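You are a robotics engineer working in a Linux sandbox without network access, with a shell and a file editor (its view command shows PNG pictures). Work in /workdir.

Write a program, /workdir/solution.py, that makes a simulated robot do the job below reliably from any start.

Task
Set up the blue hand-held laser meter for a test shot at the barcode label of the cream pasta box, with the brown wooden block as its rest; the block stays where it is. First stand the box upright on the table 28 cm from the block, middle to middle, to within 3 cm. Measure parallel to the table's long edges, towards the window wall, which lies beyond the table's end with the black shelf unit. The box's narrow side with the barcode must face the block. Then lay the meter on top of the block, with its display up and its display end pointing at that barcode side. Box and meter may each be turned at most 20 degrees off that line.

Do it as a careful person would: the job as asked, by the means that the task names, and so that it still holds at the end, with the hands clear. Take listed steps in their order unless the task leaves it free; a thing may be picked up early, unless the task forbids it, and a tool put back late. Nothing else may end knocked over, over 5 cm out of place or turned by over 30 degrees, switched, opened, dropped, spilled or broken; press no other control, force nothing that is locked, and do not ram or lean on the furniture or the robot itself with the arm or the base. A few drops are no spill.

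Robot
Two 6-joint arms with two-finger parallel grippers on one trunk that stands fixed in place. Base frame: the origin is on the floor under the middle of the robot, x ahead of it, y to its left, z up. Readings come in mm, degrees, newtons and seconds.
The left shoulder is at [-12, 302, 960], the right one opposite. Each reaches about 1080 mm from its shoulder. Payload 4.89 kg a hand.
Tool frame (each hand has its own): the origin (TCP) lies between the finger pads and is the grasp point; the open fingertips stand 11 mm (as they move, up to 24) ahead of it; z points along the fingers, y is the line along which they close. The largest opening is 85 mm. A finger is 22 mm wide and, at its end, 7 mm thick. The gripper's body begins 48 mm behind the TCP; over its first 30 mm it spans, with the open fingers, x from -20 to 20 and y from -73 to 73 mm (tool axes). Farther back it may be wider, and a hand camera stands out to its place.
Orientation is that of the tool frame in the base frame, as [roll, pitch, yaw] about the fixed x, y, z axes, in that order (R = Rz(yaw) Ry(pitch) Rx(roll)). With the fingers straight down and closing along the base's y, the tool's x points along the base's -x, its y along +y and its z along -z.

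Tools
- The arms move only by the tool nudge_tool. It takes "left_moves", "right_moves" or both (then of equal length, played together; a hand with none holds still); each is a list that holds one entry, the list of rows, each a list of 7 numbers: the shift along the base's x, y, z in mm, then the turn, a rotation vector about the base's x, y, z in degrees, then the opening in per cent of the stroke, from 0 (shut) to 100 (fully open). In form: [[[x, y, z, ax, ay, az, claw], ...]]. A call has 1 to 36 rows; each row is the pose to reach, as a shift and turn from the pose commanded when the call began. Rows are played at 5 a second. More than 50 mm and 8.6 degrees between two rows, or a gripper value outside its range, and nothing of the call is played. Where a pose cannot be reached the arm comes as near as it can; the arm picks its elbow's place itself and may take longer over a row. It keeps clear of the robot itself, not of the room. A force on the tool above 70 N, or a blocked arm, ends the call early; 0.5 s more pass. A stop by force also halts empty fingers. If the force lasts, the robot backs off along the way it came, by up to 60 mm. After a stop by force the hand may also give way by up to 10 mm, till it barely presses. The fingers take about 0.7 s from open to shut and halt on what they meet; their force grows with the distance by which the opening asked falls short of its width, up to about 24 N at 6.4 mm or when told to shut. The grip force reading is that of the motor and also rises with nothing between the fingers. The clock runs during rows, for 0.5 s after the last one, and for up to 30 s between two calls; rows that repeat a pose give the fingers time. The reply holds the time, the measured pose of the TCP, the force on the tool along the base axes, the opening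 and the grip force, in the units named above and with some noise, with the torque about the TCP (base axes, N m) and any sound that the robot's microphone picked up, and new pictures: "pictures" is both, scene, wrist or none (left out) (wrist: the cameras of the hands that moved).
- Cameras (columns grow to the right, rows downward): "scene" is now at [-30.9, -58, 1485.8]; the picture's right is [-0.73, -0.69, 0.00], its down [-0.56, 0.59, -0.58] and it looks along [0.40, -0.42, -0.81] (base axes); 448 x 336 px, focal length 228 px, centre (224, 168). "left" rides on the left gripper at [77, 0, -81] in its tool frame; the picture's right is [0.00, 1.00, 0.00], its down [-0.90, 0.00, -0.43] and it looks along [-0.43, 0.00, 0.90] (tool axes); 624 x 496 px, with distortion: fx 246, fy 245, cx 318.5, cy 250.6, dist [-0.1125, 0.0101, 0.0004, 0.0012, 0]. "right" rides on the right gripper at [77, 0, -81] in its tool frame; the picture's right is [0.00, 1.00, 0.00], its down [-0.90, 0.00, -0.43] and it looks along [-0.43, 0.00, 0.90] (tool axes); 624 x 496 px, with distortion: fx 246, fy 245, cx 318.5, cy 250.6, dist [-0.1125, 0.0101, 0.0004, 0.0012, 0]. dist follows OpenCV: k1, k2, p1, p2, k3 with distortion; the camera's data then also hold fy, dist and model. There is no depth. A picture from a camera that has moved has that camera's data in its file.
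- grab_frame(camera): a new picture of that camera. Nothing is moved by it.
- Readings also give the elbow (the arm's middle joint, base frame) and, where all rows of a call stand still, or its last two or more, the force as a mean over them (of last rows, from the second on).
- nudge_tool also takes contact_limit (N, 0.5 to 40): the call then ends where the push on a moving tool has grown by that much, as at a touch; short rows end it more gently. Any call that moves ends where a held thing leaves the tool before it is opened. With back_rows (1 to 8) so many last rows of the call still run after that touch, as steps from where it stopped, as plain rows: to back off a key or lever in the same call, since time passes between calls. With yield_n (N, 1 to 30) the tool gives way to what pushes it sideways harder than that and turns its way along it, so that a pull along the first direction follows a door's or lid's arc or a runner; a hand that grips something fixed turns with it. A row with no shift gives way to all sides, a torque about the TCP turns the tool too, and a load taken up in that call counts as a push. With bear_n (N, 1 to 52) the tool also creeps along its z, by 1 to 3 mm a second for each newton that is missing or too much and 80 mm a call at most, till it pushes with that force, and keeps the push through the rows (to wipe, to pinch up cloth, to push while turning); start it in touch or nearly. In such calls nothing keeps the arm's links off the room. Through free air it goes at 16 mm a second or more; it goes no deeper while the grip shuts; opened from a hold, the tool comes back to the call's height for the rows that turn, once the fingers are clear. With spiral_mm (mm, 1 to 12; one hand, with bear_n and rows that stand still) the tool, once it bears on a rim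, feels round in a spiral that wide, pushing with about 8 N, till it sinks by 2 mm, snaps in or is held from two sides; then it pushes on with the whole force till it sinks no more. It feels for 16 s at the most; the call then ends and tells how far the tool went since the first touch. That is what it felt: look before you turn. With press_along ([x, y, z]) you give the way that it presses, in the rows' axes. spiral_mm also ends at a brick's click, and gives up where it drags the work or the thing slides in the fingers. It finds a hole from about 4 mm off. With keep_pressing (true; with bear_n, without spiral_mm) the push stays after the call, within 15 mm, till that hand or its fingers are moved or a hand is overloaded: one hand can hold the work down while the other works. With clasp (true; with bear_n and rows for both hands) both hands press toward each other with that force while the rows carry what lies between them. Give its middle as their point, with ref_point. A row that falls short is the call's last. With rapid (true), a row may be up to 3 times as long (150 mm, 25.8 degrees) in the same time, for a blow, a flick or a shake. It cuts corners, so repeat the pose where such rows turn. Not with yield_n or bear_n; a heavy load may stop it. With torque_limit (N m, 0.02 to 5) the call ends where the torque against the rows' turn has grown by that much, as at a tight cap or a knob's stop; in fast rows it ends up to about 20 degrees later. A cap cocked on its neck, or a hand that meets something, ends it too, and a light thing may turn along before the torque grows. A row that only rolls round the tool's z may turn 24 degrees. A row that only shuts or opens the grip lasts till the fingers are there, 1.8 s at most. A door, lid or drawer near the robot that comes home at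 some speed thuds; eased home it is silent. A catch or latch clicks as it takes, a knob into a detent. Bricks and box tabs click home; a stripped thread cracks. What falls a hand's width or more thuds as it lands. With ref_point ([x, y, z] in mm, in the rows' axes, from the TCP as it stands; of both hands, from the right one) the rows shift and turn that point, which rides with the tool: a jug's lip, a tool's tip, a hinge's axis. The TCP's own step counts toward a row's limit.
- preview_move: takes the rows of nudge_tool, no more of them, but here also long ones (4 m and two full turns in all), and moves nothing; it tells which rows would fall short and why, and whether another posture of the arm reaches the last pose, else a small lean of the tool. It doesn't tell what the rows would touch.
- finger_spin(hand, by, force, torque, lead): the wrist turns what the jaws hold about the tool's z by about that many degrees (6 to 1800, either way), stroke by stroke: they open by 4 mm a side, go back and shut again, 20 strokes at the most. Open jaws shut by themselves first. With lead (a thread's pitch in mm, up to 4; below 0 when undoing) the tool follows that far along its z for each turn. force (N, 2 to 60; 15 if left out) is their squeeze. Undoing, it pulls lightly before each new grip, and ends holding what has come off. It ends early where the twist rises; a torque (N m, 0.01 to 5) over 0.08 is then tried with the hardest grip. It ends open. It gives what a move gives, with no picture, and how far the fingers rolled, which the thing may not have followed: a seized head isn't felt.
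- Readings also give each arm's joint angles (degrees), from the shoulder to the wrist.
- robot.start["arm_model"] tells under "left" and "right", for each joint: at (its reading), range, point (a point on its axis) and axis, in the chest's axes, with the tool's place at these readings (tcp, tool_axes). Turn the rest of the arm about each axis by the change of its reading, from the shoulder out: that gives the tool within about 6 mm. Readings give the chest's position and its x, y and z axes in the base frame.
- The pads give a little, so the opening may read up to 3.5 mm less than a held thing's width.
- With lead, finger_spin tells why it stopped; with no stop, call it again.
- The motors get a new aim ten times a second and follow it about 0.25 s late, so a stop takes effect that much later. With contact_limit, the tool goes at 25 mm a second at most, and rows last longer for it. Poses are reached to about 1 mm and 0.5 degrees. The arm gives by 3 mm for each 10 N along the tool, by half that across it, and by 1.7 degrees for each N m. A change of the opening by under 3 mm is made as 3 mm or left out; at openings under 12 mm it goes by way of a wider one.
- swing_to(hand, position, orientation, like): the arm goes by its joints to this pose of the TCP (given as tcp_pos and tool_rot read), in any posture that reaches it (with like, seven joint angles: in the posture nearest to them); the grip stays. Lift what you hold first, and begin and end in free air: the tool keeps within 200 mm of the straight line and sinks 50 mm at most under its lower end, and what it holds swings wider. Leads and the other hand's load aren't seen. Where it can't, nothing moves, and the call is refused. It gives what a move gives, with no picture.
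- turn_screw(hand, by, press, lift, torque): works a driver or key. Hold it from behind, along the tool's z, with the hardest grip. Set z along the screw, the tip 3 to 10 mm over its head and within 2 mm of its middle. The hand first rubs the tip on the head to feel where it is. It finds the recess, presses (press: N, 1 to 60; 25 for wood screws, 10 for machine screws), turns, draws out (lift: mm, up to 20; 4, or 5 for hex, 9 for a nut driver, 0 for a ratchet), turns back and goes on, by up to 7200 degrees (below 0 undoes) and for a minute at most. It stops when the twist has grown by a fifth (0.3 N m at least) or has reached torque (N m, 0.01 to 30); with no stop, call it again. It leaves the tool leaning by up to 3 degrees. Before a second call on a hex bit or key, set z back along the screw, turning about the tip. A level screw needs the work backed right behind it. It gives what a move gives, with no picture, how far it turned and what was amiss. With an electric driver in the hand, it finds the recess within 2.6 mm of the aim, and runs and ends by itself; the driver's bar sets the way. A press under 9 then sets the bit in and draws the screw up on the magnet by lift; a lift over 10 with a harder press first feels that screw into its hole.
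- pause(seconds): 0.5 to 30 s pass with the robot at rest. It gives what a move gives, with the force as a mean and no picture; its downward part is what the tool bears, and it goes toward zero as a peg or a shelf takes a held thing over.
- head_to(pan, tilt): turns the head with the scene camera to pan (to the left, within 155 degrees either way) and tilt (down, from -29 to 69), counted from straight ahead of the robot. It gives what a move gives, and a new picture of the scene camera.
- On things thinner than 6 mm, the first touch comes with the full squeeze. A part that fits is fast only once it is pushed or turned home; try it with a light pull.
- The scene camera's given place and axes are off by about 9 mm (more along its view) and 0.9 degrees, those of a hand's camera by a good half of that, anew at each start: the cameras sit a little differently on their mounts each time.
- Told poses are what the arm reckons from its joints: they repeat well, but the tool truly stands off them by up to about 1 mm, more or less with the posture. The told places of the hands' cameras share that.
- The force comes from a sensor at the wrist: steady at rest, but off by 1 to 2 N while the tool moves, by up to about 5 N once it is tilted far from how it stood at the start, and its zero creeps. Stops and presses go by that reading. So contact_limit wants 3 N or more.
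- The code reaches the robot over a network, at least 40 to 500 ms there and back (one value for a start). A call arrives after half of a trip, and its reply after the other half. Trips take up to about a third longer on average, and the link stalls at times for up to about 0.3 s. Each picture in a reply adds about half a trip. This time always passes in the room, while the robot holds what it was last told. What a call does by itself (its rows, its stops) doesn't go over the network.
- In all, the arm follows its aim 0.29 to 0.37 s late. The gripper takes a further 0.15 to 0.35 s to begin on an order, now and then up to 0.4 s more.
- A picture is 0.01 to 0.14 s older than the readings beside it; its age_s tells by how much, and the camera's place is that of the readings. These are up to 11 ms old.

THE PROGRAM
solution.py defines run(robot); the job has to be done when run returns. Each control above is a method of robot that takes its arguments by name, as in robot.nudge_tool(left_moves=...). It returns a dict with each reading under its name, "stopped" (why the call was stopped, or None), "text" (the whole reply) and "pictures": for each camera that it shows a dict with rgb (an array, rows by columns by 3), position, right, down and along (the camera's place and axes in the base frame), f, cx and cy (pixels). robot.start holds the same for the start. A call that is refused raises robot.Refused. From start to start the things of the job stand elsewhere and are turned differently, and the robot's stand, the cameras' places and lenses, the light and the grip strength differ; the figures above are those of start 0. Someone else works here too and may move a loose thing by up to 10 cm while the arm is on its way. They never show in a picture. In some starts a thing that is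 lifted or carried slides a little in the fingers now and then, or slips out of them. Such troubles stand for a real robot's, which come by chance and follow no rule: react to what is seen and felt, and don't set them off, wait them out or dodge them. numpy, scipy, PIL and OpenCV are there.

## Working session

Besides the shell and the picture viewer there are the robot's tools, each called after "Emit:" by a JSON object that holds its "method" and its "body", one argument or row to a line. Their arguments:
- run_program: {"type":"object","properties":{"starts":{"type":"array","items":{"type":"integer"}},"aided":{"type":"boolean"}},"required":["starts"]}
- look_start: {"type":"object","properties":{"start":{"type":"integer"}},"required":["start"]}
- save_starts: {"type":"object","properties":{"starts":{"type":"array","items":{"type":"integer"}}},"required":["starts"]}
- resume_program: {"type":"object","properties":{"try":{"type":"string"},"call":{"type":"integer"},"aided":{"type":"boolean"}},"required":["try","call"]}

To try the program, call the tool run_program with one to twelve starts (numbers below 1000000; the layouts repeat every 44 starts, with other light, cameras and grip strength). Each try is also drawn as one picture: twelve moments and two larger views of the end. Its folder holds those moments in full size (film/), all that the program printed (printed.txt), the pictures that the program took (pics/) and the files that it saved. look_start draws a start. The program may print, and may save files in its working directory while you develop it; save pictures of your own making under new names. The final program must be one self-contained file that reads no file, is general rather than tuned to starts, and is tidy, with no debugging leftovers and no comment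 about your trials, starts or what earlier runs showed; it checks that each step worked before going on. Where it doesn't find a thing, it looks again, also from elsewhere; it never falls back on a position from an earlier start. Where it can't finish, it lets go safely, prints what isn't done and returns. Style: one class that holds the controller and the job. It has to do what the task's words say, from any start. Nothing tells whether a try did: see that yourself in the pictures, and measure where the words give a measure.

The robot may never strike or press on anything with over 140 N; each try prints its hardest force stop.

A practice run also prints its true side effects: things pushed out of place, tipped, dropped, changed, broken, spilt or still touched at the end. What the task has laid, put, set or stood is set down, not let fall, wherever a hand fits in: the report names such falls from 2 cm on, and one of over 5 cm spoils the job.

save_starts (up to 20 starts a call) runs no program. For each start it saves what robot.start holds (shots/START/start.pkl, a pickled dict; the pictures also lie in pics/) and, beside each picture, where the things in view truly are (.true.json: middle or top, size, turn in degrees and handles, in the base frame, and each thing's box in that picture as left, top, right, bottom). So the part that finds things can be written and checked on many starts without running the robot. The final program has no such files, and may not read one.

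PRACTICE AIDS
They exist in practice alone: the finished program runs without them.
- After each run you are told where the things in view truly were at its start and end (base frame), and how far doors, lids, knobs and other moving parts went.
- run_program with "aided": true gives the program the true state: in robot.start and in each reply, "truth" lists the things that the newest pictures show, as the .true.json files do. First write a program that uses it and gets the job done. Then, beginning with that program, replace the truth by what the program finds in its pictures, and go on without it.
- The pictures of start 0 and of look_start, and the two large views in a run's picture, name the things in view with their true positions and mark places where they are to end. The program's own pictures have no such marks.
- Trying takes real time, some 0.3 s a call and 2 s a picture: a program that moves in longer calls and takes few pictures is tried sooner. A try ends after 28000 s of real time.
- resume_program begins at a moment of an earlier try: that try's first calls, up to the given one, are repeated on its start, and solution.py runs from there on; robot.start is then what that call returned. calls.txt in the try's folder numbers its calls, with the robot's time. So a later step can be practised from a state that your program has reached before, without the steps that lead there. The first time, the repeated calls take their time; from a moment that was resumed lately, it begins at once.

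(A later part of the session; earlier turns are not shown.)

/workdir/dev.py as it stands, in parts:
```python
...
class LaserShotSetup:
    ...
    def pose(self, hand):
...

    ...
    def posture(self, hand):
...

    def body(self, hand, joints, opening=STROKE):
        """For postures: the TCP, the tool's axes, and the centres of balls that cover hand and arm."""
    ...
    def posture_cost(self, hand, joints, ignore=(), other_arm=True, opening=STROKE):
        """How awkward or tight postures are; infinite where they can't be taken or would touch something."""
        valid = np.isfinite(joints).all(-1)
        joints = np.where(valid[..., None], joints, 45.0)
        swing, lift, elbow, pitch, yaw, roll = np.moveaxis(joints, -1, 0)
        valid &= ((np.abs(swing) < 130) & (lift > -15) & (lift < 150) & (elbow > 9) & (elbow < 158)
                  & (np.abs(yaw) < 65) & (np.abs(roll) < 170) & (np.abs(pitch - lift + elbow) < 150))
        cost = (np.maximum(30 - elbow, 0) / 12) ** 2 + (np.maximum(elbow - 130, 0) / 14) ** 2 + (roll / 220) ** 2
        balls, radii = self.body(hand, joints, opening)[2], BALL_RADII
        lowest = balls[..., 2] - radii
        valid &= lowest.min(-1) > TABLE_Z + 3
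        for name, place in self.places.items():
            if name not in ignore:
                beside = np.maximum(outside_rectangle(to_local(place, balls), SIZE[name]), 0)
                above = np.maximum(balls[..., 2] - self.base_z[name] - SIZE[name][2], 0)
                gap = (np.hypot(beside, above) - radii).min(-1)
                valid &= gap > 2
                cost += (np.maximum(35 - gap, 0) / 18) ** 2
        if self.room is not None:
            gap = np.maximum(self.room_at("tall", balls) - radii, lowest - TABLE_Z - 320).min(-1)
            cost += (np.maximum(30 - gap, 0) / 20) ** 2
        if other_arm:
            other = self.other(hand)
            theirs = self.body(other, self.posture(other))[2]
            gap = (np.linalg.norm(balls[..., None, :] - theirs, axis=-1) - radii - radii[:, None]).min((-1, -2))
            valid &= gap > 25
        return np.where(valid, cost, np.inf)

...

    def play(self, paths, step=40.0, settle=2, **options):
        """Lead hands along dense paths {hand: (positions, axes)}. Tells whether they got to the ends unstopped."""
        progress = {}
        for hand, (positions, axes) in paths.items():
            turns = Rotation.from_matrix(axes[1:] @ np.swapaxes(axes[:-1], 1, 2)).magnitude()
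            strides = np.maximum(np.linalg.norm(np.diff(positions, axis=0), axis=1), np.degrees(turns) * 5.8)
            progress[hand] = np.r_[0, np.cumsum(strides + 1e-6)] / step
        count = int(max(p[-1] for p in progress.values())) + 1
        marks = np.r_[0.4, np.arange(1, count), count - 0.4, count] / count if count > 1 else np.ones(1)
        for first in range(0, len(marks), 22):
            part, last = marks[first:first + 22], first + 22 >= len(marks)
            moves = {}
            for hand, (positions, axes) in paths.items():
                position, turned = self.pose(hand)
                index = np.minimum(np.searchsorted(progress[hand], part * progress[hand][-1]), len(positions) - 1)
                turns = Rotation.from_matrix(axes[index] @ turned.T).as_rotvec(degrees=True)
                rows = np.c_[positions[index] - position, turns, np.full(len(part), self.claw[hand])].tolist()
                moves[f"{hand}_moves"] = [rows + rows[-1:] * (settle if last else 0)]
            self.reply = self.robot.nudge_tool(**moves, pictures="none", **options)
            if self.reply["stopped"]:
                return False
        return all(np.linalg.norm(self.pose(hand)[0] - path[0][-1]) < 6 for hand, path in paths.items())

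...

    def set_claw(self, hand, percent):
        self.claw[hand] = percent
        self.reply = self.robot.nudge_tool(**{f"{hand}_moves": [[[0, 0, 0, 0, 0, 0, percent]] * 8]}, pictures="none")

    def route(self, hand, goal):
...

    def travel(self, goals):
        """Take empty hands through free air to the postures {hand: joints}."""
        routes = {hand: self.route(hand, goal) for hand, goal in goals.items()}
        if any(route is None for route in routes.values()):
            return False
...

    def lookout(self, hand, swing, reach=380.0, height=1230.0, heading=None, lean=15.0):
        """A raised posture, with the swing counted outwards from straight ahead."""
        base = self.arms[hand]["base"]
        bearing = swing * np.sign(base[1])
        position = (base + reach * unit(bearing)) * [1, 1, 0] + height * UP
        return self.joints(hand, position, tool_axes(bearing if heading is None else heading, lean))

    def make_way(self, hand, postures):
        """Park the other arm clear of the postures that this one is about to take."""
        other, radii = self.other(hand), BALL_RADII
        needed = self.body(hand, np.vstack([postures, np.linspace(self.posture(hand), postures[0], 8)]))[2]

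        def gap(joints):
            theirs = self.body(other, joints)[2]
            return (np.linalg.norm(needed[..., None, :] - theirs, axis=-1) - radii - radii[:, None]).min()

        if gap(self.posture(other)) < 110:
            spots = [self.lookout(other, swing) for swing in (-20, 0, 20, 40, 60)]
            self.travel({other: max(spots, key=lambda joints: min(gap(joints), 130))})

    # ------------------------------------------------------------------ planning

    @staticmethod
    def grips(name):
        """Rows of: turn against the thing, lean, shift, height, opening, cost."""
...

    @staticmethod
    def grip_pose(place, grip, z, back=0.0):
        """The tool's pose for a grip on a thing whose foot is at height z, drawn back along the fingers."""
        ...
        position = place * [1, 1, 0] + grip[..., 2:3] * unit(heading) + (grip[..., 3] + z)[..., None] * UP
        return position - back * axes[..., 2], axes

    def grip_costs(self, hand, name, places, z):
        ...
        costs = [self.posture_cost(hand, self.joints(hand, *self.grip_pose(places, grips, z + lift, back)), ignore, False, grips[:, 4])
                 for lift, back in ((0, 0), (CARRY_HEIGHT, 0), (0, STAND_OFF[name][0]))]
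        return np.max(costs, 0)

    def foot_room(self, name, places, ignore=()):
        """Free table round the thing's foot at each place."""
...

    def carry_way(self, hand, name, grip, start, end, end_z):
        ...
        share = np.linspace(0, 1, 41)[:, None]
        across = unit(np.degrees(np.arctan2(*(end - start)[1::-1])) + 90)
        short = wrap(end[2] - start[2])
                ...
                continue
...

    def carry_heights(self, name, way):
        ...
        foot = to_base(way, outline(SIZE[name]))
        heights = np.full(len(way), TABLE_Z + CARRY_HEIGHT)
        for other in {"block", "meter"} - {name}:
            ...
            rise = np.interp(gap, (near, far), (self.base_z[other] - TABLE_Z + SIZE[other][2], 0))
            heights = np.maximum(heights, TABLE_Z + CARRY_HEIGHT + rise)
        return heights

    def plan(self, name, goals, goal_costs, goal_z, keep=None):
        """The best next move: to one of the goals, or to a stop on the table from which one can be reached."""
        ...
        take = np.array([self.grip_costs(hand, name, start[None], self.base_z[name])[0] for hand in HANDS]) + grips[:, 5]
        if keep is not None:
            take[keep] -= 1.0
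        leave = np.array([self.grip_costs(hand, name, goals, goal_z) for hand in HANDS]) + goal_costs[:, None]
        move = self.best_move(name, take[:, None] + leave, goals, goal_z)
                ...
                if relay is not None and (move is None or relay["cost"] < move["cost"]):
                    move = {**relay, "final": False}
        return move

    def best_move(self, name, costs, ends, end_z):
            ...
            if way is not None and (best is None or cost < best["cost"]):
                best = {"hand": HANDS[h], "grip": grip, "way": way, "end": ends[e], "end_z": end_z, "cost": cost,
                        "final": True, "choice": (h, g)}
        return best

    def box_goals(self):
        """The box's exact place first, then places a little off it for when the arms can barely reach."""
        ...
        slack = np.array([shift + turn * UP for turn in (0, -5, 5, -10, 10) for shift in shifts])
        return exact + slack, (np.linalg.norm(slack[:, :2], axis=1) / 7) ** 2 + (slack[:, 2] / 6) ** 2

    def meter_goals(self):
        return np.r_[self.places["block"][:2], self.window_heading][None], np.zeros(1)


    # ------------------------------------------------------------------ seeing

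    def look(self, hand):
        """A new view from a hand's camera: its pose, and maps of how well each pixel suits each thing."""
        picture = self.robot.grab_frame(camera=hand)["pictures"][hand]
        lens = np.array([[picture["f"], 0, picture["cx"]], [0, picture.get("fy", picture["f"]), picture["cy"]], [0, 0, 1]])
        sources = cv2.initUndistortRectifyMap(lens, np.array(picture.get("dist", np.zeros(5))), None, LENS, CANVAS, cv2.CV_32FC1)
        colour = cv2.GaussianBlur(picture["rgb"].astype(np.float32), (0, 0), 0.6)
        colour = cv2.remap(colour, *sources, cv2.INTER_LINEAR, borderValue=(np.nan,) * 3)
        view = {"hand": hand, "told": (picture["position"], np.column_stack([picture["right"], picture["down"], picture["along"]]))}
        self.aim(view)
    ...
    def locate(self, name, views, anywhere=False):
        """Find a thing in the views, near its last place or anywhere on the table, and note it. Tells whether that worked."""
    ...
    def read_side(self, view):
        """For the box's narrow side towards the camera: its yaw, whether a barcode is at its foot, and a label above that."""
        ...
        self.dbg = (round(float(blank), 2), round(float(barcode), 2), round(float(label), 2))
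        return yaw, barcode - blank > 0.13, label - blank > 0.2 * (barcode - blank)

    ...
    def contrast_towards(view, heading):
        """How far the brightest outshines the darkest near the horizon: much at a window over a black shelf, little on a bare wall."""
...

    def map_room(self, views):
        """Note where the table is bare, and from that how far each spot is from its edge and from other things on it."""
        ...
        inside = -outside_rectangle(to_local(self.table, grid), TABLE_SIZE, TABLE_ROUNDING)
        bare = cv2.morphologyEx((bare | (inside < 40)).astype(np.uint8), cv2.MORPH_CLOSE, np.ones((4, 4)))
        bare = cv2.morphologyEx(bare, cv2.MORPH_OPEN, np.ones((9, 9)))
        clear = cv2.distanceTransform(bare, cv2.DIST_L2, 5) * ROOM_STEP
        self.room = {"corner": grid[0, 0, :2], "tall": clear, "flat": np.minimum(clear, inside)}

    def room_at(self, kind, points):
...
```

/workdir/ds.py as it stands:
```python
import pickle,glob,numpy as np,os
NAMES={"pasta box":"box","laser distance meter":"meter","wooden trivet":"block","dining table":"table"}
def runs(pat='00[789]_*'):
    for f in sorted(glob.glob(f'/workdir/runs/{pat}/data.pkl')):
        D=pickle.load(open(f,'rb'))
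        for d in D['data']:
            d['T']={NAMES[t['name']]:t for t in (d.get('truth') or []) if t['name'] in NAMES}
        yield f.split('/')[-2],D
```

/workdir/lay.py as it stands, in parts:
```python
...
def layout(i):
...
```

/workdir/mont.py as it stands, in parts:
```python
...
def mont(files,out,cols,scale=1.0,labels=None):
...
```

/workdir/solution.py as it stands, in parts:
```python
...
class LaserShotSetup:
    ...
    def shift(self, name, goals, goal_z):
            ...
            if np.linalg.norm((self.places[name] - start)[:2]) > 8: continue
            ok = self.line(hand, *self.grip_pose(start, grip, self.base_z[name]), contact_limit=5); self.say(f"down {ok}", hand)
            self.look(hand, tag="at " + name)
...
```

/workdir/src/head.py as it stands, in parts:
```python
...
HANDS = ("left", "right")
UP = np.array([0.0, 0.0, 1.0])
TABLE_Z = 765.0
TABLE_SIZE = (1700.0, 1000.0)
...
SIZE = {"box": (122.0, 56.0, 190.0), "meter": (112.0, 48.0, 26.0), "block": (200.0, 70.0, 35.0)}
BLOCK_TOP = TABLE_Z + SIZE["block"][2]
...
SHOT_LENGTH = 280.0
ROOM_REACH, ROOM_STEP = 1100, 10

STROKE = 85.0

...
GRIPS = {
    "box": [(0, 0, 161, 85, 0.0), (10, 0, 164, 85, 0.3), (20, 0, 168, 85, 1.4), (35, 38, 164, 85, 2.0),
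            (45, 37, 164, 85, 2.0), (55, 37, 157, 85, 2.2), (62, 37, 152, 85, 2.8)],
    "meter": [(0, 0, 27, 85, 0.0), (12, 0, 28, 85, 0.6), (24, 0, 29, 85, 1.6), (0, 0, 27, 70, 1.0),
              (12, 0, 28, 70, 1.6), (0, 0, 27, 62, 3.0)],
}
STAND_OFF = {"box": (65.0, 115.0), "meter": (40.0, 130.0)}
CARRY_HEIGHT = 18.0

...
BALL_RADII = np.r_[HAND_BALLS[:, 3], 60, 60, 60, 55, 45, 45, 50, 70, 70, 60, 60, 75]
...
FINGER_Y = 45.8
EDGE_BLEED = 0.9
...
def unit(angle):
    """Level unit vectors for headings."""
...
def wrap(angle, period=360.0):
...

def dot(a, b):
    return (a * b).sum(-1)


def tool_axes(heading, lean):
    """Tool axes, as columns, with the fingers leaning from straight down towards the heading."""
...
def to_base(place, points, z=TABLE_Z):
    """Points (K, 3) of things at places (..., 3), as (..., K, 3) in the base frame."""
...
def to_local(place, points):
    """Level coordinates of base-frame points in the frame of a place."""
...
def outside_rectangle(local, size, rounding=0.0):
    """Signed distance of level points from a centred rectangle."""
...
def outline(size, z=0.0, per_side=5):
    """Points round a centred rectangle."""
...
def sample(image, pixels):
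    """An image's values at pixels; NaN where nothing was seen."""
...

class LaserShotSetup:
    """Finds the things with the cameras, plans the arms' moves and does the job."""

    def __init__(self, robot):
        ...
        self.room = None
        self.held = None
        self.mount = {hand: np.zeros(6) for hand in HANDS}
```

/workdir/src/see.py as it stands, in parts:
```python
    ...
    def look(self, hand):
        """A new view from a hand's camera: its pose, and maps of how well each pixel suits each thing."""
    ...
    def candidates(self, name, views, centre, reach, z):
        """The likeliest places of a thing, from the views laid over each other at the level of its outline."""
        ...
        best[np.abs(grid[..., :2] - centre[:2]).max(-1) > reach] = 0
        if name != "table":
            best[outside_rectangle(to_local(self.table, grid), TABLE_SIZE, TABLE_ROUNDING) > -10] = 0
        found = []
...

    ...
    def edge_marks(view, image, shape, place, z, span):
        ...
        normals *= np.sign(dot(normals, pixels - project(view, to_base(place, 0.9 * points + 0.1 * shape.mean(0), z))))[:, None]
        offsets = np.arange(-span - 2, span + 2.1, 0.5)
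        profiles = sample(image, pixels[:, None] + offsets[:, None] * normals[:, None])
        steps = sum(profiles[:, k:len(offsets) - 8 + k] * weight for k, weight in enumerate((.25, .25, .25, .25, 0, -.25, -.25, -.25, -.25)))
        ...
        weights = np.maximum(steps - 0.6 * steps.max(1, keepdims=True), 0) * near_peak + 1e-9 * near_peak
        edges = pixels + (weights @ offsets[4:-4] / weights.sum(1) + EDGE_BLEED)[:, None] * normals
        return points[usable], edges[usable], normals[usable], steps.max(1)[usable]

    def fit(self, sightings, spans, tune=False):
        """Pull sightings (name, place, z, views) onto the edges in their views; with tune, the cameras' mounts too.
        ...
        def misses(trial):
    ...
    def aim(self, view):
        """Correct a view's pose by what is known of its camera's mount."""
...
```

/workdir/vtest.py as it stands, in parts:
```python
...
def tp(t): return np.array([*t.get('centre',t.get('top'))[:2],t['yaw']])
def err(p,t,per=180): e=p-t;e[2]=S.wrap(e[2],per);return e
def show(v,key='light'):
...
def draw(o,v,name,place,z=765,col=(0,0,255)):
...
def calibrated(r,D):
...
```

View /workdir/v/s.png

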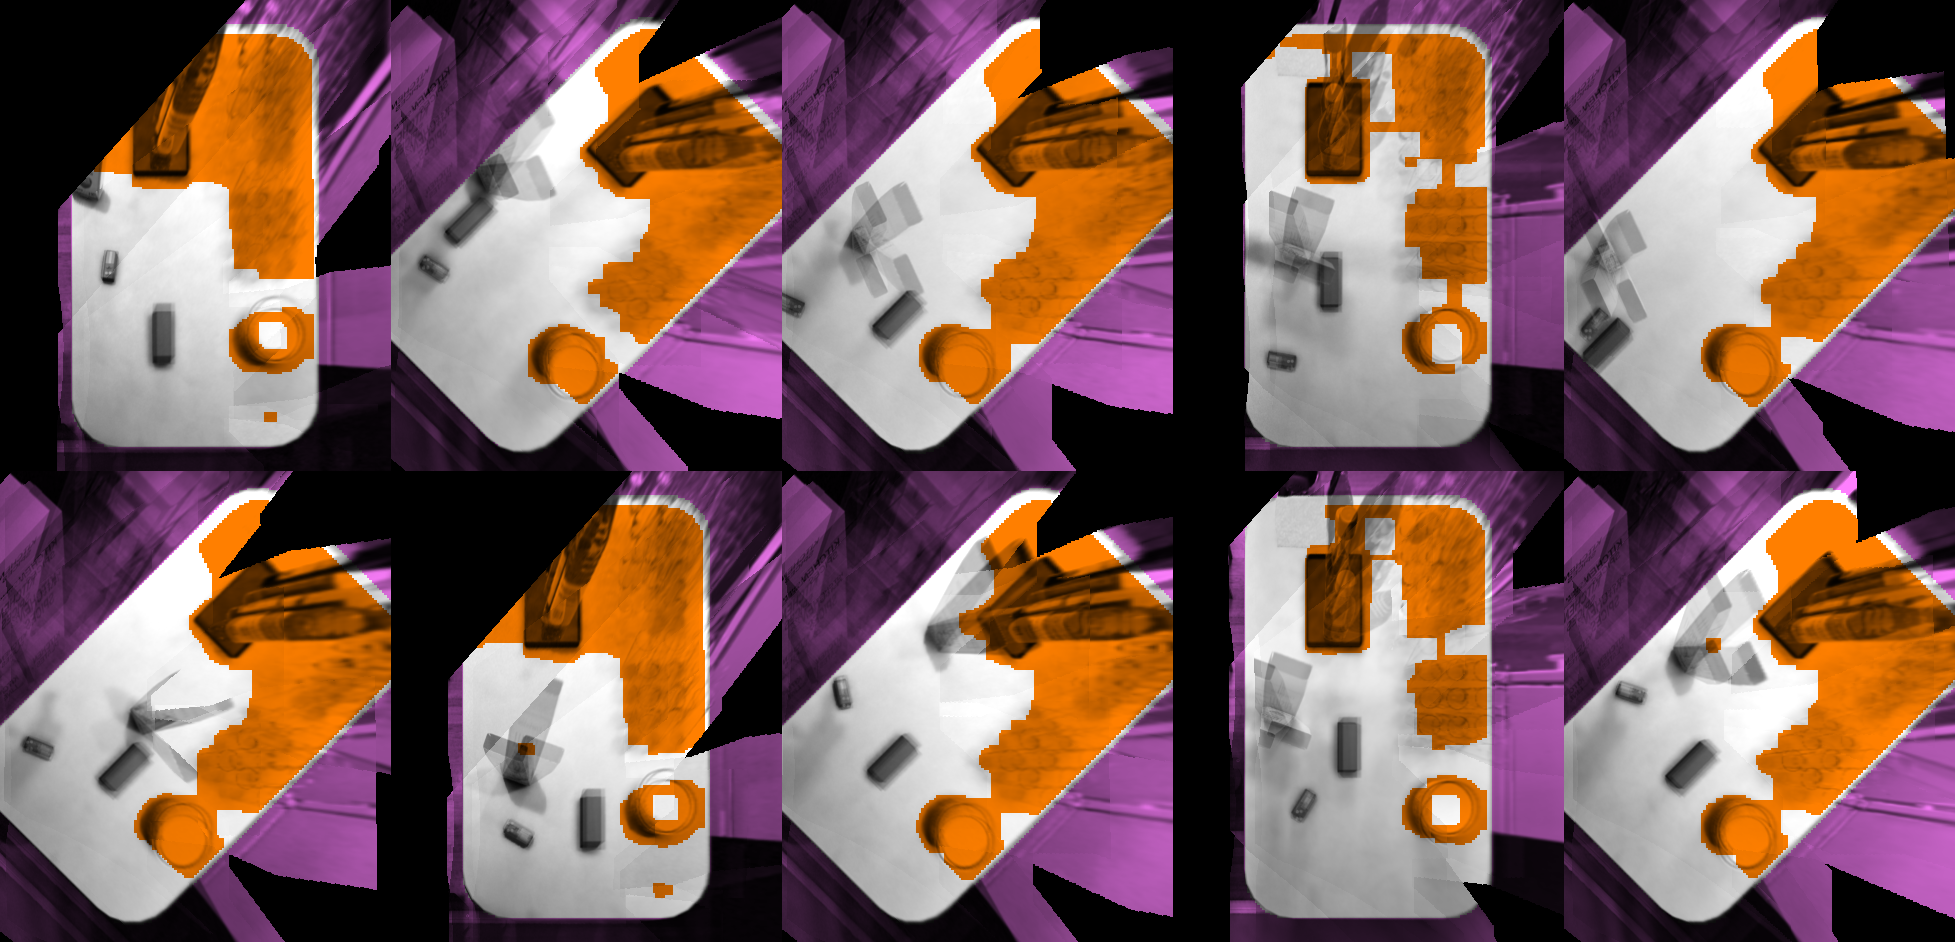

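```bash
cd /workdir; python3 - <<'E'
from lay import layout
import dev as S,numpy as np
g=[]
for i in range(44):
    l=layout(i);goal=np.r_[(l['block']+280*S.unit(l['table'][2]-180))[:2],l['table'][2]]
    gap=lambda a,n,b,m:S.outside_rectangle(S.to_local(b,S.to_base(a,S.outline(S.SIZE[n],0,20))),S.SIZE[m]).min()
    g.append((i,round(gap(l['meter'],'meter',goal,'box')),round(gap(l['meter'],'meter',l['block'],'block')),round(gap(l['meter'],'meter',l['box'],'box')),round(gap(l['box'],'box',l['block'],'block'))))
for k in (1,2,3,4): print(sorted([(x[k],x[0]) for x in g])[:7])
E
python3 - <<'E'
s=open('/workdir/src/arm.py').read()
a=s.index('    def play(self');b=s.index('    def set_claw')
s=s[:a]+'''    def play(self, hand, positions, axes, step=40.0, settle=2, **options):
        """Lead a hand along a dense path. Tells whether it got to the end unstopped."""
        turns = np.degrees(Rotation.from_matrix(axes[1:] @ np.swapaxes(axes[:-1], 1, 2)).magnitude())
        progress = np.r_[0, np.cumsum(np.maximum(np.linalg.norm(np.diff(positions, axis=0), axis=1), 5.8 * turns) + 1e-6)]
        count = int(progress[-1] / step) + 1
        marks = np.r_[0.4, np.arange(1, count), count - 0.4, count] / count if count > 1 else np.ones(1)
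        stops = np.minimum(np.searchsorted(progress, marks * progress[-1]), len(positions) - 1)
        for part in np.array_split(np.r_[stops, [stops[-1]] * settle].astype(int), len(stops) // 30 + 1):
            position, turned = self.pose(hand)
            turns = Rotation.from_matrix(axes[part] @ turned.T).as_rotvec(degrees=True)
            rows = np.c_[positions[part] - position, turns, np.full(len(part), self.claw[hand])]
            self.reply = self.robot.nudge_tool(**{f"{hand}_moves": [rows.tolist()]}, pictures="none", **options)
            if self.reply["stopped"]:
                return False
        return np.linalg.norm(self.pose(hand)[0] - positions[-1]) < 6

    def line(self, hand, position, axes=None, **options):
        """Move the tool along a straight line."""
        start, turned = self.pose(hand)
        turn = Rotation.from_matrix((turned if axes is None else axes) @ turned.T).as_rotvec()
        share = np.linspace(0, 1, 200)[:, None]
        return self.play(hand, start + share * (position - start), Rotation.from_rotvec(share * turn).as_matrix() @ turned, **options)

'''+s[b:]
s=s.replace('''    def set_claw(self, hand, percent):
        self.claw[hand] = percent
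        self.reply = self.robot.nudge_tool(**{f"{hand}_moves": [[[0, 0, 0, 0, 0, 0, percent]] * 8]}, pictures="none")
''','''    def set_claw(self, hand, opening):
        self.claw[hand] = 100 * opening / STROKE
        self.reply = self.robot.nudge_tool(**{f"{hand}_moves": [[[0, 0, 0, 0, 0, 0, self.claw[hand]]] * 6]}, pictures="none")

    def load(self, hand):
        """The downward force on the tool."""
        return -(self.reply.get(f"{hand}_mean force") or self.reply[f"{hand}_wrist_force"])[2]
''')
a=s.index('    def travel(self');b=s.index('    def lookout')
s=s[:a]+'''    def travel(self, hand, goal):
        """Take an empty hand through free air to a posture, opening it on the way."""
        route = self.route(hand, goal)
        self.claw[hand] = 100.0
        return route is not None and self.play(hand, *self.body(hand, route)[:2])

'''+s[b:]
a=s.index('    def make_way');b=s.index('    # ------------------------------------------------------------------ planning')
s=s[:a]+'''    def make_way(self, hand, postures):
        """Park the other arm clear of the postures that this one is about to take."""
        other = self.other(hand)
        needed = self.body(hand, np.vstack([postures, np.linspace(self.posture(hand), postures[0], 8)]))[2]

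        def gap(joints):
            theirs = self.body(other, joints)[2]
            return (np.linalg.norm(needed[..., None, :] - theirs, axis=-1) - BALL_RADII - BALL_RADII[:, None]).min()

        if gap(self.posture(other)) < 110:
            spots = [self.lookout(other, swing) for swing in (-28, -15, 0, 20, 40, 60)]
            for spot in sorted(spots, key=lambda joints: -min(gap(joints), 130)):
                if self.travel(other, spot):
                    break

'''+s[b:]
s=s.replace('''        if self.room is not None:
''','''        if self.table is not None:
            valid &= (np.abs(to_local(self.table, balls)[..., 0]) + radii).max(-1) < TABLE_SIZE[0] / 2 + ROOM_PAST_ENDS
        if self.room is not None:
''')
s=s.replace("((0, 0), (CARRY_HEIGHT, 0), (0, STAND_OFF[name][0]))]","((0, 0), (CARRY_HEIGHT[name], 0), (0, self.stand_off(name, grips)))]")
s=s.replace("return position - back * axes[..., 2], axes\n",'''return position - np.asarray(back)[..., None] * axes[..., 2], axes

    @staticmethod
    def stand_off(name, grip):
        """How far back from a grip the fingers are above the thing."""
        return (SIZE[name][2] + 26 - grip[..., 3]) / np.cos(np.radians(grip[..., 1])) + 11
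''')
s=s.replace("TABLE_Z + CARRY_HEIGHT)","TABLE_Z + CARRY_HEIGHT[name])").replace("TABLE_Z + CARRY_HEIGHT + rise","TABLE_Z + CARRY_HEIGHT[name] + rise")
s=s.replace("def plan(self, name, goals, goal_costs, goal_z, keep=None):","def plan(self, name, goals, goal_costs, goal_z):")
s=s.replace('''        if keep is not None:
            take[keep] -= 1.0
''','''        take += 1.5 * self.misses[name]
''')
s=s.replace('''                    move = {**relay, "final": False}''','''                    move = relay''')
s=s.replace('''"cost": cost,
                        "final": True, "choice": (h, g)}''','''"cost": cost,
                        "choice": (h, g)}''')
s=s.replace("return exact + slack, (np.linalg.norm(slack[:, :2], axis=1) / 7) ** 2 + (slack[:, 2] / 6) ** 2","return exact + slack, (np.linalg.norm(slack[:, :2], axis=1) / 7) ** 2 + (slack[:, 2] / 6) ** 2, TABLE_Z")
a=s.index('    def meter_goals')
s=s[:a]+'''    def meter_goals(self):
        """The middle of the block's top, aimed at the middle of the box's barcode side."""
        block = self.places["block"]
        target = to_base(self.places["box"], np.array([(SIZE["box"][0] / 2, 0, 0)]))[0]
        return np.r_[block[:2], bearing(target - block)][None], np.zeros(1), BLOCK_TOP

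    def aside_goals(self):
        """Places for the meter on bare table, out of the box's way."""
        meter = self.places["meter"]
        spots = np.array([meter + reach * unit(angle) for reach in (100, 160, 220) for angle in range(0, 360, 30)])
        gaps = outside_rectangle(to_local(self.box_goals()[0][0], to_base(spots, outline(SIZE["meter"]))), SIZE["box"]).min(-1)
        room = np.minimum(gaps - 30, self.foot_room("meter", spots))
        return spots, np.linalg.norm(spots - meter, axis=1) / 100 + (np.maximum(60 - room, 0) / 10) ** 2, TABLE_Z
'''
s=s.replace("across = unit(np.degrees(np.arctan2(*(end - start)[1::-1])) + 90)","across = unit(bearing(end - start) + 90)")
s=s.replace('''        bearing = swing * np.sign(base[1])
        position = (base + reach * unit(bearing)) * [1, 1, 0] + height * UP
        return self.joints(hand, position, tool_axes(bearing if heading is None else heading, lean))''','''        outwards = swing * np.sign(base[1])
        position = (base + reach * unit(outwards)) * [1, 1, 0] + height * UP
        return self.joints(hand, position, tool_axes(outwards if heading is None else heading, lean))''')
open('/workdir/src/arm.py','w').write(s)

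s=open('/workdir/src/head.py').read()
s=s.replace('''STAND_OFF = {"box": (65.0, 115.0), "meter": (40.0, 130.0)}
CARRY_HEIGHT = 18.0''','''HOVER = {"box": 50.0, "meter": 90.0}
CARRY_HEIGHT = {"box": 18.0, "meter": 24.0}
CAMERA = np.array([77.0, 0.0, -81.0])''')
s=s.replace("ROOM_REACH, ROOM_STEP = 1100, 10\n","ROOM_REACH, ROOM_STEP = 1100, 10\nROOM_PAST_ENDS = 450.0\n")
s=s.replace('''def dot(a, b):''','''def bearing(offset):
    return np.degrees(np.arctan2(offset[1], offset[0]))


def dot(a, b):''')
s=s.replace('''class LaserShotSetup:''','''class Unfinished(Exception):
    """The job can't be taken any further."""


class LaserShotSetup:''')
s=s.replace("        self.held = None\n","        self.held = None\n        self.misses = {name: np.zeros((len(HANDS), len(self.grips(name)))) for name in GRIPS}\n")
open('/workdir/src/head.py','w').write(s)

s=open('/workdir/src/see.py').read()
s=s.replace('''        offsets = np.arange(-span - 2, span + 2.1, 0.5)
        profiles = sample(image, pixels[:, None] + offsets[:, None] * normals[:, None])''','''        zoom = max(1.0, 220 / np.linalg.norm(to_base(place, shape, z).mean(0) - view["position"]))
        offsets = np.arange(-span - 2, span + 2.1, 0.5)
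        profiles = sample(image, pixels[:, None] + zoom * offsets[:, None] * normals[:, None])''')
s=s.replace("edges = pixels + (weights @ offsets[4:-4] / weights.sum(1) + EDGE_BLEED)[:, None] * normals","edges = pixels + (zoom * weights @ offsets[4:-4] / weights.sum(1) + EDGE_BLEED)[:, None] * normals")
s=s.replace("return points[usable], edges[usable], normals[usable], steps.max(1)[usable]","return points[usable], edges[usable], normals[usable] / zoom, steps.max(1)[usable]")
s=s.replace('''        if name != "table":
            best[outside''','''        if name != "table":
            best[outside''')
open('/workdir/src/see.py','w').write(s)
s=open('/workdir/src/find.py').read()
s=s.replace("barcode - blank > 0.13, label - blank > 0.2 * (barcode - blank)","barcode - blank > 0.13, label - blank > 0.15 * (barcode - blank)")
s=s.replace('''        bare = cv2.morphologyEx((bare | (inside < 40)).astype(np.uint8), cv2.MORPH_CLOSE, np.ones((4, 4)))
        bare = cv2.morphologyEx(bare, cv2.MORPH_OPEN, np.ones((9, 9)))
''','''        _, blots, sizes, _ = cv2.connectedComponentsWithStats((~bare & (inside > 40)).astype(np.uint8))
        bare = (blots == 0) | (sizes[blots, cv2.CC_STAT_AREA] < 50)
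        bare = cv2.morphologyEx(bare.astype(np.uint8), cv2.MORPH_OPEN, np.ones((13, 13)))
''')
open('/workdir/src/find.py','w').write(s)
E
cat > src/job.py <<'E'

    # ------------------------------------------------------------------ looking round

    def survey(self):
        """Find the table, the way to the window and what can be seen of the things, and true the cameras by them."""
        for hand in HANDS:
            position = self.pose(hand)[0]
            if position[2] < SAFE_Z:
                self.line(hand, np.r_[position[:2], SAFE_Z], settle=0)
        views = self.look_from({hand: self.lookout(hand, -28, heading=0) for hand in HANDS})
        views += self.look_from({hand: self.lookout(hand, -18, 600, 1200, 0, 0) for hand in HANDS})
        self.true_cameras(views, ())
        if not self.find_table(views):
            views += self.look_from({hand: self.lookout(hand, -10, 520, 1330, 0, 10) for hand in HANDS})
            if not self.find_table(views):
                raise Unfinished("the table was not found")
        views += self.find_window()
        for name in SIZE:
            self.locate(name, views, anywhere=True)
        self.true_cameras(views, list(self.places))
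        self.window_heading = self.table[2] + 180 * round((self.window_heading - self.table[2]) / 180)
        self.map_room(views)
        for name in SIZE:
            views.append(self.find(name))
        self.map_room(views)

    def look_from(self, postures):
        """Take the hands to postures, as far as they can go there, and look from them."""
        waiting = [hand for hand, joints in postures.items() if not self.travel(hand, joints)]
        for hand in waiting:
            self.travel(hand, postures[hand])
        return [self.look(hand) for hand in postures]

    def true_cameras(self, views, names):
        """Work out how the cameras sit on their mounts, from the fingers and the named things on the table."""
        sightings = [("finger", np.array([0, side * FINGER_Y, 0]), 0.0, [view["grip"] for view in views]) for side in (1, -1)]
        if self.table is None:
            self.fit(sightings, (16, 8, 4), tune=True)
        else:
            sightings += [(name, self.places[name], self.base_z[name], views) for name in names]
            fits = self.fit(sightings + [("table", self.table, TABLE_Z, views)], (8, 4, 3), tune=True)
            self.places.update({name: fit[0] for name, fit in zip(names, fits[2:])})
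            self.table = fits[-1][0]
        for view in views:
            self.aim(view)

    def find_table(self, views):
        guesses = self.candidates("table", views, np.array([800.0, 0.0]), 900, TABLE_Z)
        fits = [self.fit([("table", guess, TABLE_Z, views)], (16, 8, 4))[0] for guess in guesses]
        place, share, _ = max(fits, key=lambda fit: fit[1], default=(None, 0, 0))
        if share > 0.4:
            self.table = place
        return share > 0.4

    def find_window(self):
        """Look along the table both ways to tell the window end from the other. Gives the views."""
        leftwards = self.table[2] % 180
        headings = dict(zip(HANDS, (leftwards, leftwards - 180)))
        for reach, lean in ((450, 45), (560, 55)):
            views = self.look_from({hand: self.lookout(hand, -15, reach, heading=headings[hand], lean=lean) for hand in HANDS})
            left, right = (self.contrast_towards(view, headings[view["hand"]]) for view in views)
            if abs(left - right) > 0.25:
                self.window_heading = headings["left" if left > right else "right"]
                return views
        raise Unfinished("the window end of the table was not found")

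    def find(self, name):
        """Make sure of a thing's place by a close look; where that fails, search the table for it. Gives the view."""
        view = name in self.places and self.inspect(name)
        for (swing, reach), hand in itertools.product(((15, 450), (-20, 480), (45, 480), (5, 720), (-30, 720), (70, 400)), HANDS[::-1]):
            if view:
                break
            if self.travel(hand, self.lookout(hand, swing, reach, lean=5)) and self.locate(name, [self.look(hand)], anywhere=True):
                view = self.inspect(name)
        if not view:
            raise Unfinished(f"the {name} was not found {'standing upright' if name == 'box' else 'lying face up'}")
        return view

    def inspect(self, name):
        """Look at a thing from close by, from up to three sides; at the box so that its barcode shows. Gives the view."""
        tried = []
        for _ in range(3):
            hand, joints, camera = self.viewpoint(name, tried)
            tried.append(camera)
            self.make_way(hand, joints[None])
            self.travel(hand, joints)
            view = self.look(hand)
            if not self.locate(name, [view]):
                continue
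            if name != "box":
                return view
            yaw, barcode, label = self.read_side(view)
            if barcode:
                self.places[name][2] = yaw if label else yaw + 180
                return view
        return None

    def viewpoint(self, name, tried):
        """The handiest hand and posture for a clear look at a thing, away from the camera places tried so far."""
        place = self.places[name]
        target = np.r_[place[:2], self.base_z[name] + SIZE[name][2] / 2]
        if name == "box":
            options = [(place[2] + side + turn, slant, distance, abs(turn) / 30 + abs(slant - 46) / 20) for side in (0, 180)
                       for turn in (0, 20, -20, 40, -40) for slant in (38, 46, 54) for distance in (340, 410, 480)]
        else:
            options = [(heading, slant, distance, slant / 30) for heading in range(0, 360, 30)
                       for slant in (5, 25, 40) for distance in (340, 410, 480)]
        headings, slants, distances, costs = np.array(options).T
        sights = distances[:, None] * tool_axes(headings, slants)[..., 2]
        cameras, axes = target - sights, tool_axes(headings, slants - 10)
        costs = costs + distances / 150 + np.maximum(outside_rectangle(to_local(self.table, cameras), TABLE_SIZE) - 60, 0) / 100
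        costs += 6 * sum(np.linalg.norm(cameras - camera, axis=1) < 200 for camera in tried)
        rays = target - np.linspace(0.1, 1, 20)[:, None, None] * sights
        costs += 4 * ((self.room_at("tall", rays) < 20) & (rays[..., 2] < TABLE_Z + 300)).any(0)
        if name != "box" and "box" in self.places:
            behind = outside_rectangle(to_local(self.places["box"], rays), SIZE["box"]) < SIZE[name][0] / 2
            costs += 4 * (behind & (rays[..., 2] < TABLE_Z + SIZE["box"][2])).any(0)
        joints = np.array([self.joints(hand, cameras - axes @ CAMERA, axes) for hand in HANDS])
        totals = [costs + self.posture_cost(hand, j, other_arm=False) + np.nan_to_num(np.abs(j - self.posture(hand)).max(1)) / 120
                  for hand, j in zip(HANDS, joints)]
        h, best = np.unravel_index(np.argmin(totals), joints.shape[:2])
        if not np.isfinite(totals[h][best]):
            raise Unfinished(f"the {name} is out of reach")
        return HANDS[h], joints[h, best], cameras[best]

    def stays(self, name, hand):
        """Whether a new look from the hand shows the thing still where it was, going by its barcode where its top is hidden."""
        last, view = self.places[name], self.look(hand)
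        if self.locate(name, [view]):
            return np.linalg.norm((self.places[name] - last)[:2]) < 10 and abs(wrap(self.places[name][2] - last[2])) < 6
        return name == "box" and self.read_side(view)[1]

    # ------------------------------------------------------------------ handling

    def shift(self, name, goals, goal_costs, goal_z):
        """One go at moving a thing towards a goal. It ends with the hand open and clear, and the thing's place seen anew."""
        move = self.plan(name, goals, goal_costs, goal_z)
        if move is None:
            raise Unfinished(f"no arm can take the {name} to its place")
        hand, grip, planned = move["hand"], move["grip"], self.places[name]
        if self.approach(name, move) and self.take(name, hand, grip):
            self.carry(name, hand, grip, move["way"])
            self.put_down()
        else:
            self.set_claw(hand, grip[4])
            self.misses[name][move["choice"]] += np.linalg.norm((self.places[name] - planned)[:2]) < 10
        self.withdraw(hand, name, grip)
        if not self.locate(name, [self.look(hand)]):
            self.find(name)

    def approach(self, name, move):
        """Bring the open fingers round the thing in stages, checking before each that it has not been moved."""
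        hand, grip, way = move["hand"], move["grip"], move["way"]
        near = self.stand_off(name, grip)
        hovers = self.joints(hand, *self.grip_pose(self.places[name], grip, self.base_z[name], near + np.linspace(HOVER[name], 0, 6)))
        hover = hovers[np.argmax((hovers[:, 2] > 12) & np.isfinite(self.posture_cost(hand, hovers, other_arm=False)) | (np.arange(6) == 5))]
        self.make_way(hand, np.vstack([hover, self.joints(hand, *self.grip_pose(way[::5, :3], grip, way[::5, 3]))]))
        if not self.travel(hand, hover):
            return False
        for back, options in ((near, {}), (0.0, {"contact_limit": 5})):
            if not self.stays(name, hand):
                return False
            self.claw[hand] = 100 * grip[4] / STROKE
            self.empty_load = self.load(hand)
            if not self.line(hand, *self.grip_pose(self.places[name], grip, self.base_z[name], back), **options):
                return False
        return self.stays(name, hand)

    def take(self, name, hand, grip):
        self.set_claw(hand, 0)
        self.held = (name, hand, grip) if self.holds(name, hand) else None
        return self.held is not None

    def holds(self, name, hand):
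        return abs(self.reply[f"{hand}_opening"] - SIZE[name][1]) < 6

    def held_place(self, hand, grip):
        """Where a thing is that sits in the hand as it was gripped."""
        position, axes = self.pose(hand)
        heading = bearing(axes[:, 1]) - 90
        return np.r_[(position - grip[2] * unit(heading))[:2], heading - grip[0]]

    def carry(self, name, hand, grip, way):
        """Lift the held thing and take it along the way; break off where it has slipped out or slid down onto the table."""
        start = self.held_place(hand, grip)
        offset = np.r_[(start - way[0, :3])[:2], wrap(start[2] - way[0, 2]), 0]
        way = way + np.linspace(1, 0, len(way))[:, None] * offset
        way = np.vstack([np.linspace(a, b, 20) for a, b in itertools.pairwise(way)])
        legs = [np.linspace(np.r_[way[0, :3], self.base_z[name]], way[0], 100)]
        length = np.linalg.norm(np.diff(way[:, :2], axis=0), axis=1).sum()
        legs += np.array_split(way, int(max(length / 100, abs(way[-1, 2] - way[0, 2]) / 45)) + 1 if name == "box" else 1)
        for leg in legs:
            arrived = self.play(hand, *self.grip_pose(leg[:, :3], grip, leg[:, 3]), step=CARRY_STEP[name], settle=0)
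            if not arrived or not self.holds(name, hand) or (name == "box" and self.load(hand) - self.empty_load < BOX_WEIGHT / 2):
                return

    def put_down(self):
        """Lower what is held until it is felt to stand, and let go."""
        name, hand, grip = self.held
        position = self.pose(hand)[0]
        landed = name == "box" and self.load(hand) - self.empty_load < BOX_WEIGHT / 2
        if self.holds(name, hand) and not landed:
            self.line(hand, np.r_[position[:2], TABLE_Z + grip[3] - 5], step=5, settle=0, contact_limit=3.5)
        self.set_claw(hand, grip[4])
        self.held = None
        self.places[name] = self.held_place(hand, grip)

    def withdraw(self, hand, name, grip):
        """Draw the open fingers back until they are above the thing."""
        position, axes = self.pose(hand)
        rise = self.base_z[name] + grip[3] + self.stand_off(name, grip) * -axes[2, 2] - position[2]
        if name == "meter":
            rise += SIZE["block"][2]
        if rise > 2:
            self.line(hand, position + rise / axes[2, 2] * axes[:, 2], step=20)

    # ------------------------------------------------------------------ the job

    def box_is_set(self):
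        off = self.places["box"] - self.box_goals()[0][0]
        return np.linalg.norm(off[:2]) < 20 and abs(wrap(off[2])) < 13

    def meter_is_set(self):
        along, across = to_local(self.places["block"], self.places["meter"])
        turn = wrap(self.places["meter"][2] - self.meter_goals()[0][0, 2])
        return self.base_z["meter"] == BLOCK_TOP and abs(along) < 25 and abs(across) < 8 and abs(turn) < 5

    def meter_in_the_way(self):
        foot = to_base(self.places["meter"], outline(SIZE["meter"]))
        return outside_rectangle(to_local(self.box_goals()[0][0], foot), SIZE["box"]).min() < 25

    def arrange(self):
        """Move whichever thing is next out of place, and look at all three anew whenever one has come to its place."""
        for _ in range(MOST_MOVES):
            if not self.box_is_set():
                if self.meter_in_the_way():
                    self.shift("meter", *self.aside_goals())
                else:
                    self.shift("box", *self.box_goals())
                arrived = self.box_is_set()
            elif not self.meter_is_set():
                self.shift("meter", *self.meter_goals())
                arrived = self.meter_is_set()
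            else:
                return
            if arrived:
                for name in SIZE:
                    self.find(name)
        if not (self.box_is_set() and self.meter_is_set()):
            raise Unfinished("the things did not stay where they were put")

    def stand_clear(self):
        if self.held:
            name, hand, grip = self.held
            self.put_down()
            self.withdraw(hand, name, grip)
        for hand in HANDS:
            if self.pose(hand)[0][2] < SAFE_Z:
                self.travel(hand, self.lookout(hand, -20))

    def run(self):
        try:
            self.survey()
            self.arrange()
            print("Done: the box stands in line with the block, and the meter lies on the block, aimed at the barcode.")
        except (Unfinished, self.robot.Refused) as trouble:
            box_set = len(self.places) == len(SIZE) and self.box_is_set()
            print(f"Not done: {'laying the meter' if box_set else 'standing the box and laying the meter'}, because {trouble}.")
        self.stand_clear()


def run(robot):
    LaserShotSetup(robot).run()
E
python3 - <<'E'
s=open('/workdir/src/head.py').read()
s=s.replace('CAMERA = np','CARRY_STEP = {"box": 18.0, "meter": 26.0}\nBOX_WEIGHT = 5.8\nSAFE_Z = 1130.0\nMOST_MOVES = 24\nCAMERA = np')
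s=s.replace("        self.held = None\n","        self.held = None\n        self.empty_load = 0.0\n")
open('/workdir/src/head.py','w').write(s)
E
cat > src/debug.py <<'E'


# ---- development wrapper (not part of the final program)
import contextlib, pickle, time, traceback
DATA = []
def _fmt(x):
    if isinstance(x, dict): return "view" if "told" in x else {k: _fmt(v) for k, v in x.items() if k != "way"}
    if isinstance(x, np.ndarray): return np.round(x, 1).tolist() if x.size < 8 else "arr"
    if isinstance(x, (list, tuple)): return [_fmt(v) for v in x] if len(x) < 8 else f"list{len(x)}"
    if isinstance(x, (float, np.floating)): return round(float(x), 2)
    if isinstance(x, (np.bool_, np.integer)): return x.item()
    return x
def _trace(name, extra=None):
    inner = getattr(LaserShotSetup, name)
    def outer(self, *a, **k):
        t = time.process_time()
        out = inner(self, *a, **k)
        args = [v for v in a if isinstance(v, str)]
        print(f"{self.reply['time_s']:6.1f} {name}", *args, "->", _fmt(out), extra(self, a) if extra else "", f"[{time.process_time() - t:.1f}s]")
        return out
    setattr(LaserShotSetup, name, outer)
def _state(self, a):
    r, h = self.reply, a[0]
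    return f"{(r['stopped'] or '')[:100]} {r[h + '_tcp_pos']} F{r[h + '_wrist_force']} o{r[h + '_opening']}"
_trace("play", _state); _trace("set_claw", _state)
_trace("locate", lambda s, a: f"#{len(DATA) - 1} {_fmt(s.places.get(a[0]))} {s.base_z[a[0]]}")
_trace("read_side", lambda s, a: getattr(s, "dbg", None))
for _n in ("plan", "stays", "approach", "take", "contrast_towards", "viewpoint", "travel"): _trace(_n)
_trace("true_cameras", lambda s, a: (_fmt(s.mount), _fmt(s.places), _fmt(s.table)))
_trace("find_table", lambda s, a: _fmt(s.table))
def run(robot):
    job = LaserShotSetup(robot)
    grab = robot.grab_frame
    class Proxy:
        def __getattr__(self, key): return getattr(robot, key)
        def grab_frame(self, camera):
            reply = grab(camera=camera)
            DATA.append({"tag": "", "camera": camera, "picture": reply["pictures"][camera], "truth": reply.get("truth"),
                         "reply": {k: v for k, v in job.reply.items() if k not in ("pictures", "text", "truth", "arm_model")},
                         "held": job.held, "places": {k: v.copy() for k, v in job.places.items()}, "base_z": dict(job.base_z), "mount": dict(job.mount), "table": job.table})
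            return reply
    job.robot = Proxy()
    try:
        with open("log.txt", "w", buffering=1) as f, contextlib.redirect_stdout(f):
            try:
                job.run()
            except Exception:
                traceback.print_exc(file=f)
    finally:
        pickle.dump({"data": DATA, "table": job.table}, open("data.pkl", "wb"))
        lines = open("log.txt").read().splitlines()
        print([l[:150] for l in lines if l.startswith(("Done", "Not done"))] or lines[-3:], "t", job.reply["time_s"], "plans", sum(" plan " in l for l in lines), "pics", len(DATA))
E
cat > build.sh <<'E'
cd /workdir
cat src/head.py src/arm.py src/see.py src/find.py src/job.py > dev.py
if [ "$1" = final ]; then cp dev.py solution.py; else cat dev.py src/debug.py > solution.py; fi
E
sh build.sh; cat > t9.py <<'E'
from vtest import *
np.set_printoptions(precision=1,suppress=True,linewidth=200)
for r,D in runs('00[89]*'):
    j=calibrated(r,D);out=[]
    for d in D['data']:
        if d['tag'].split()[0] in('hover','near','at','left'):
            n=d['tag'].split()[1]
            if n not in d['T']: continue
            j.places.update({k:tp(x) for k,x in d['T'].items() if k!='table'});j.base_z.update({k:x['foot_top_z'][0] for k,x in d['T'].items() if k!='table'})
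            t=tp(d['T'][n]);j.places[n]=t+[30,-40,5];ok=j.locate(n,[view(j,d)]);e=err(j.places[n],t,360)
            if not ok or abs(e).max()>3 or j.base_z[n]!=d['T'][n]['foot_top_z'][0]: out.append(f"{d['tag']} {e if ok else 'none'}")
    print(r,out)
E
time python3 t9.py
```

```text
[(106, 43), (134, 24), (145, 0), (145, 18), (148, 5), (167, 37), (182, 15)]
[(26, 18), (34, 27), (68, 16), (70, 22), (82, 43), (88, 5), (102, 1)]
[(43, 20), (60, 43), (66, 24), (73, 15), (109, 38), (141, 18), (143, 6)]
[(17, 4), (27, 1), (31, 13), (39, 34), (39, 35), (44, 19), (52, 39)]
008_start8 ['hover box none', 'near box none', 'at box [117.9 181.   -0.2]', 'left box none']
009_start0 []
009_start1 ['at box none']
009_start11 ['at box none']
009_start13 ['at box none']
009_start18 ['at box none']
009_start19 ['at box none']
009_start25 []
009_start3 ['hover box none', 'near box none', 'at box none', 'left box none']
009_start30 ['at box none']
009_start33 ['at box none', 'near box [ 5.7 -0.9  0.6]', 'at box none']
real	0m19.924s
user	0m19.066s
sys	0m1.556s
```

```bash
cd /workdir; cat > t1.py <<'E'
from vtest import *
from mont import mont
ims=[];lab=[]
for r,D in runs('00[89]*'):
    j=calibrated(r,D)
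    for d in D['data']:
        if d['tag']=='at box':
            v=view(j,d);o=show(v,'box');t=tp(d['T']['box']);draw(o,v,'box',t)
            p,q,n=j.fit([('box',t,765.,[v])],(16,8,4,3))[0];draw(o,v,'box',p,col=(0,255,0));j.places['box']=t
            ims.append(o[100:520,230:630]);lab.append(f'{r} q{q:.2f} n{n:.2f} bc{j.read_side(v)[1]}')
mont(ims,'v/s.png',6,0.8,lab)
E
python3 t1.py
```

```text
(no output)
```

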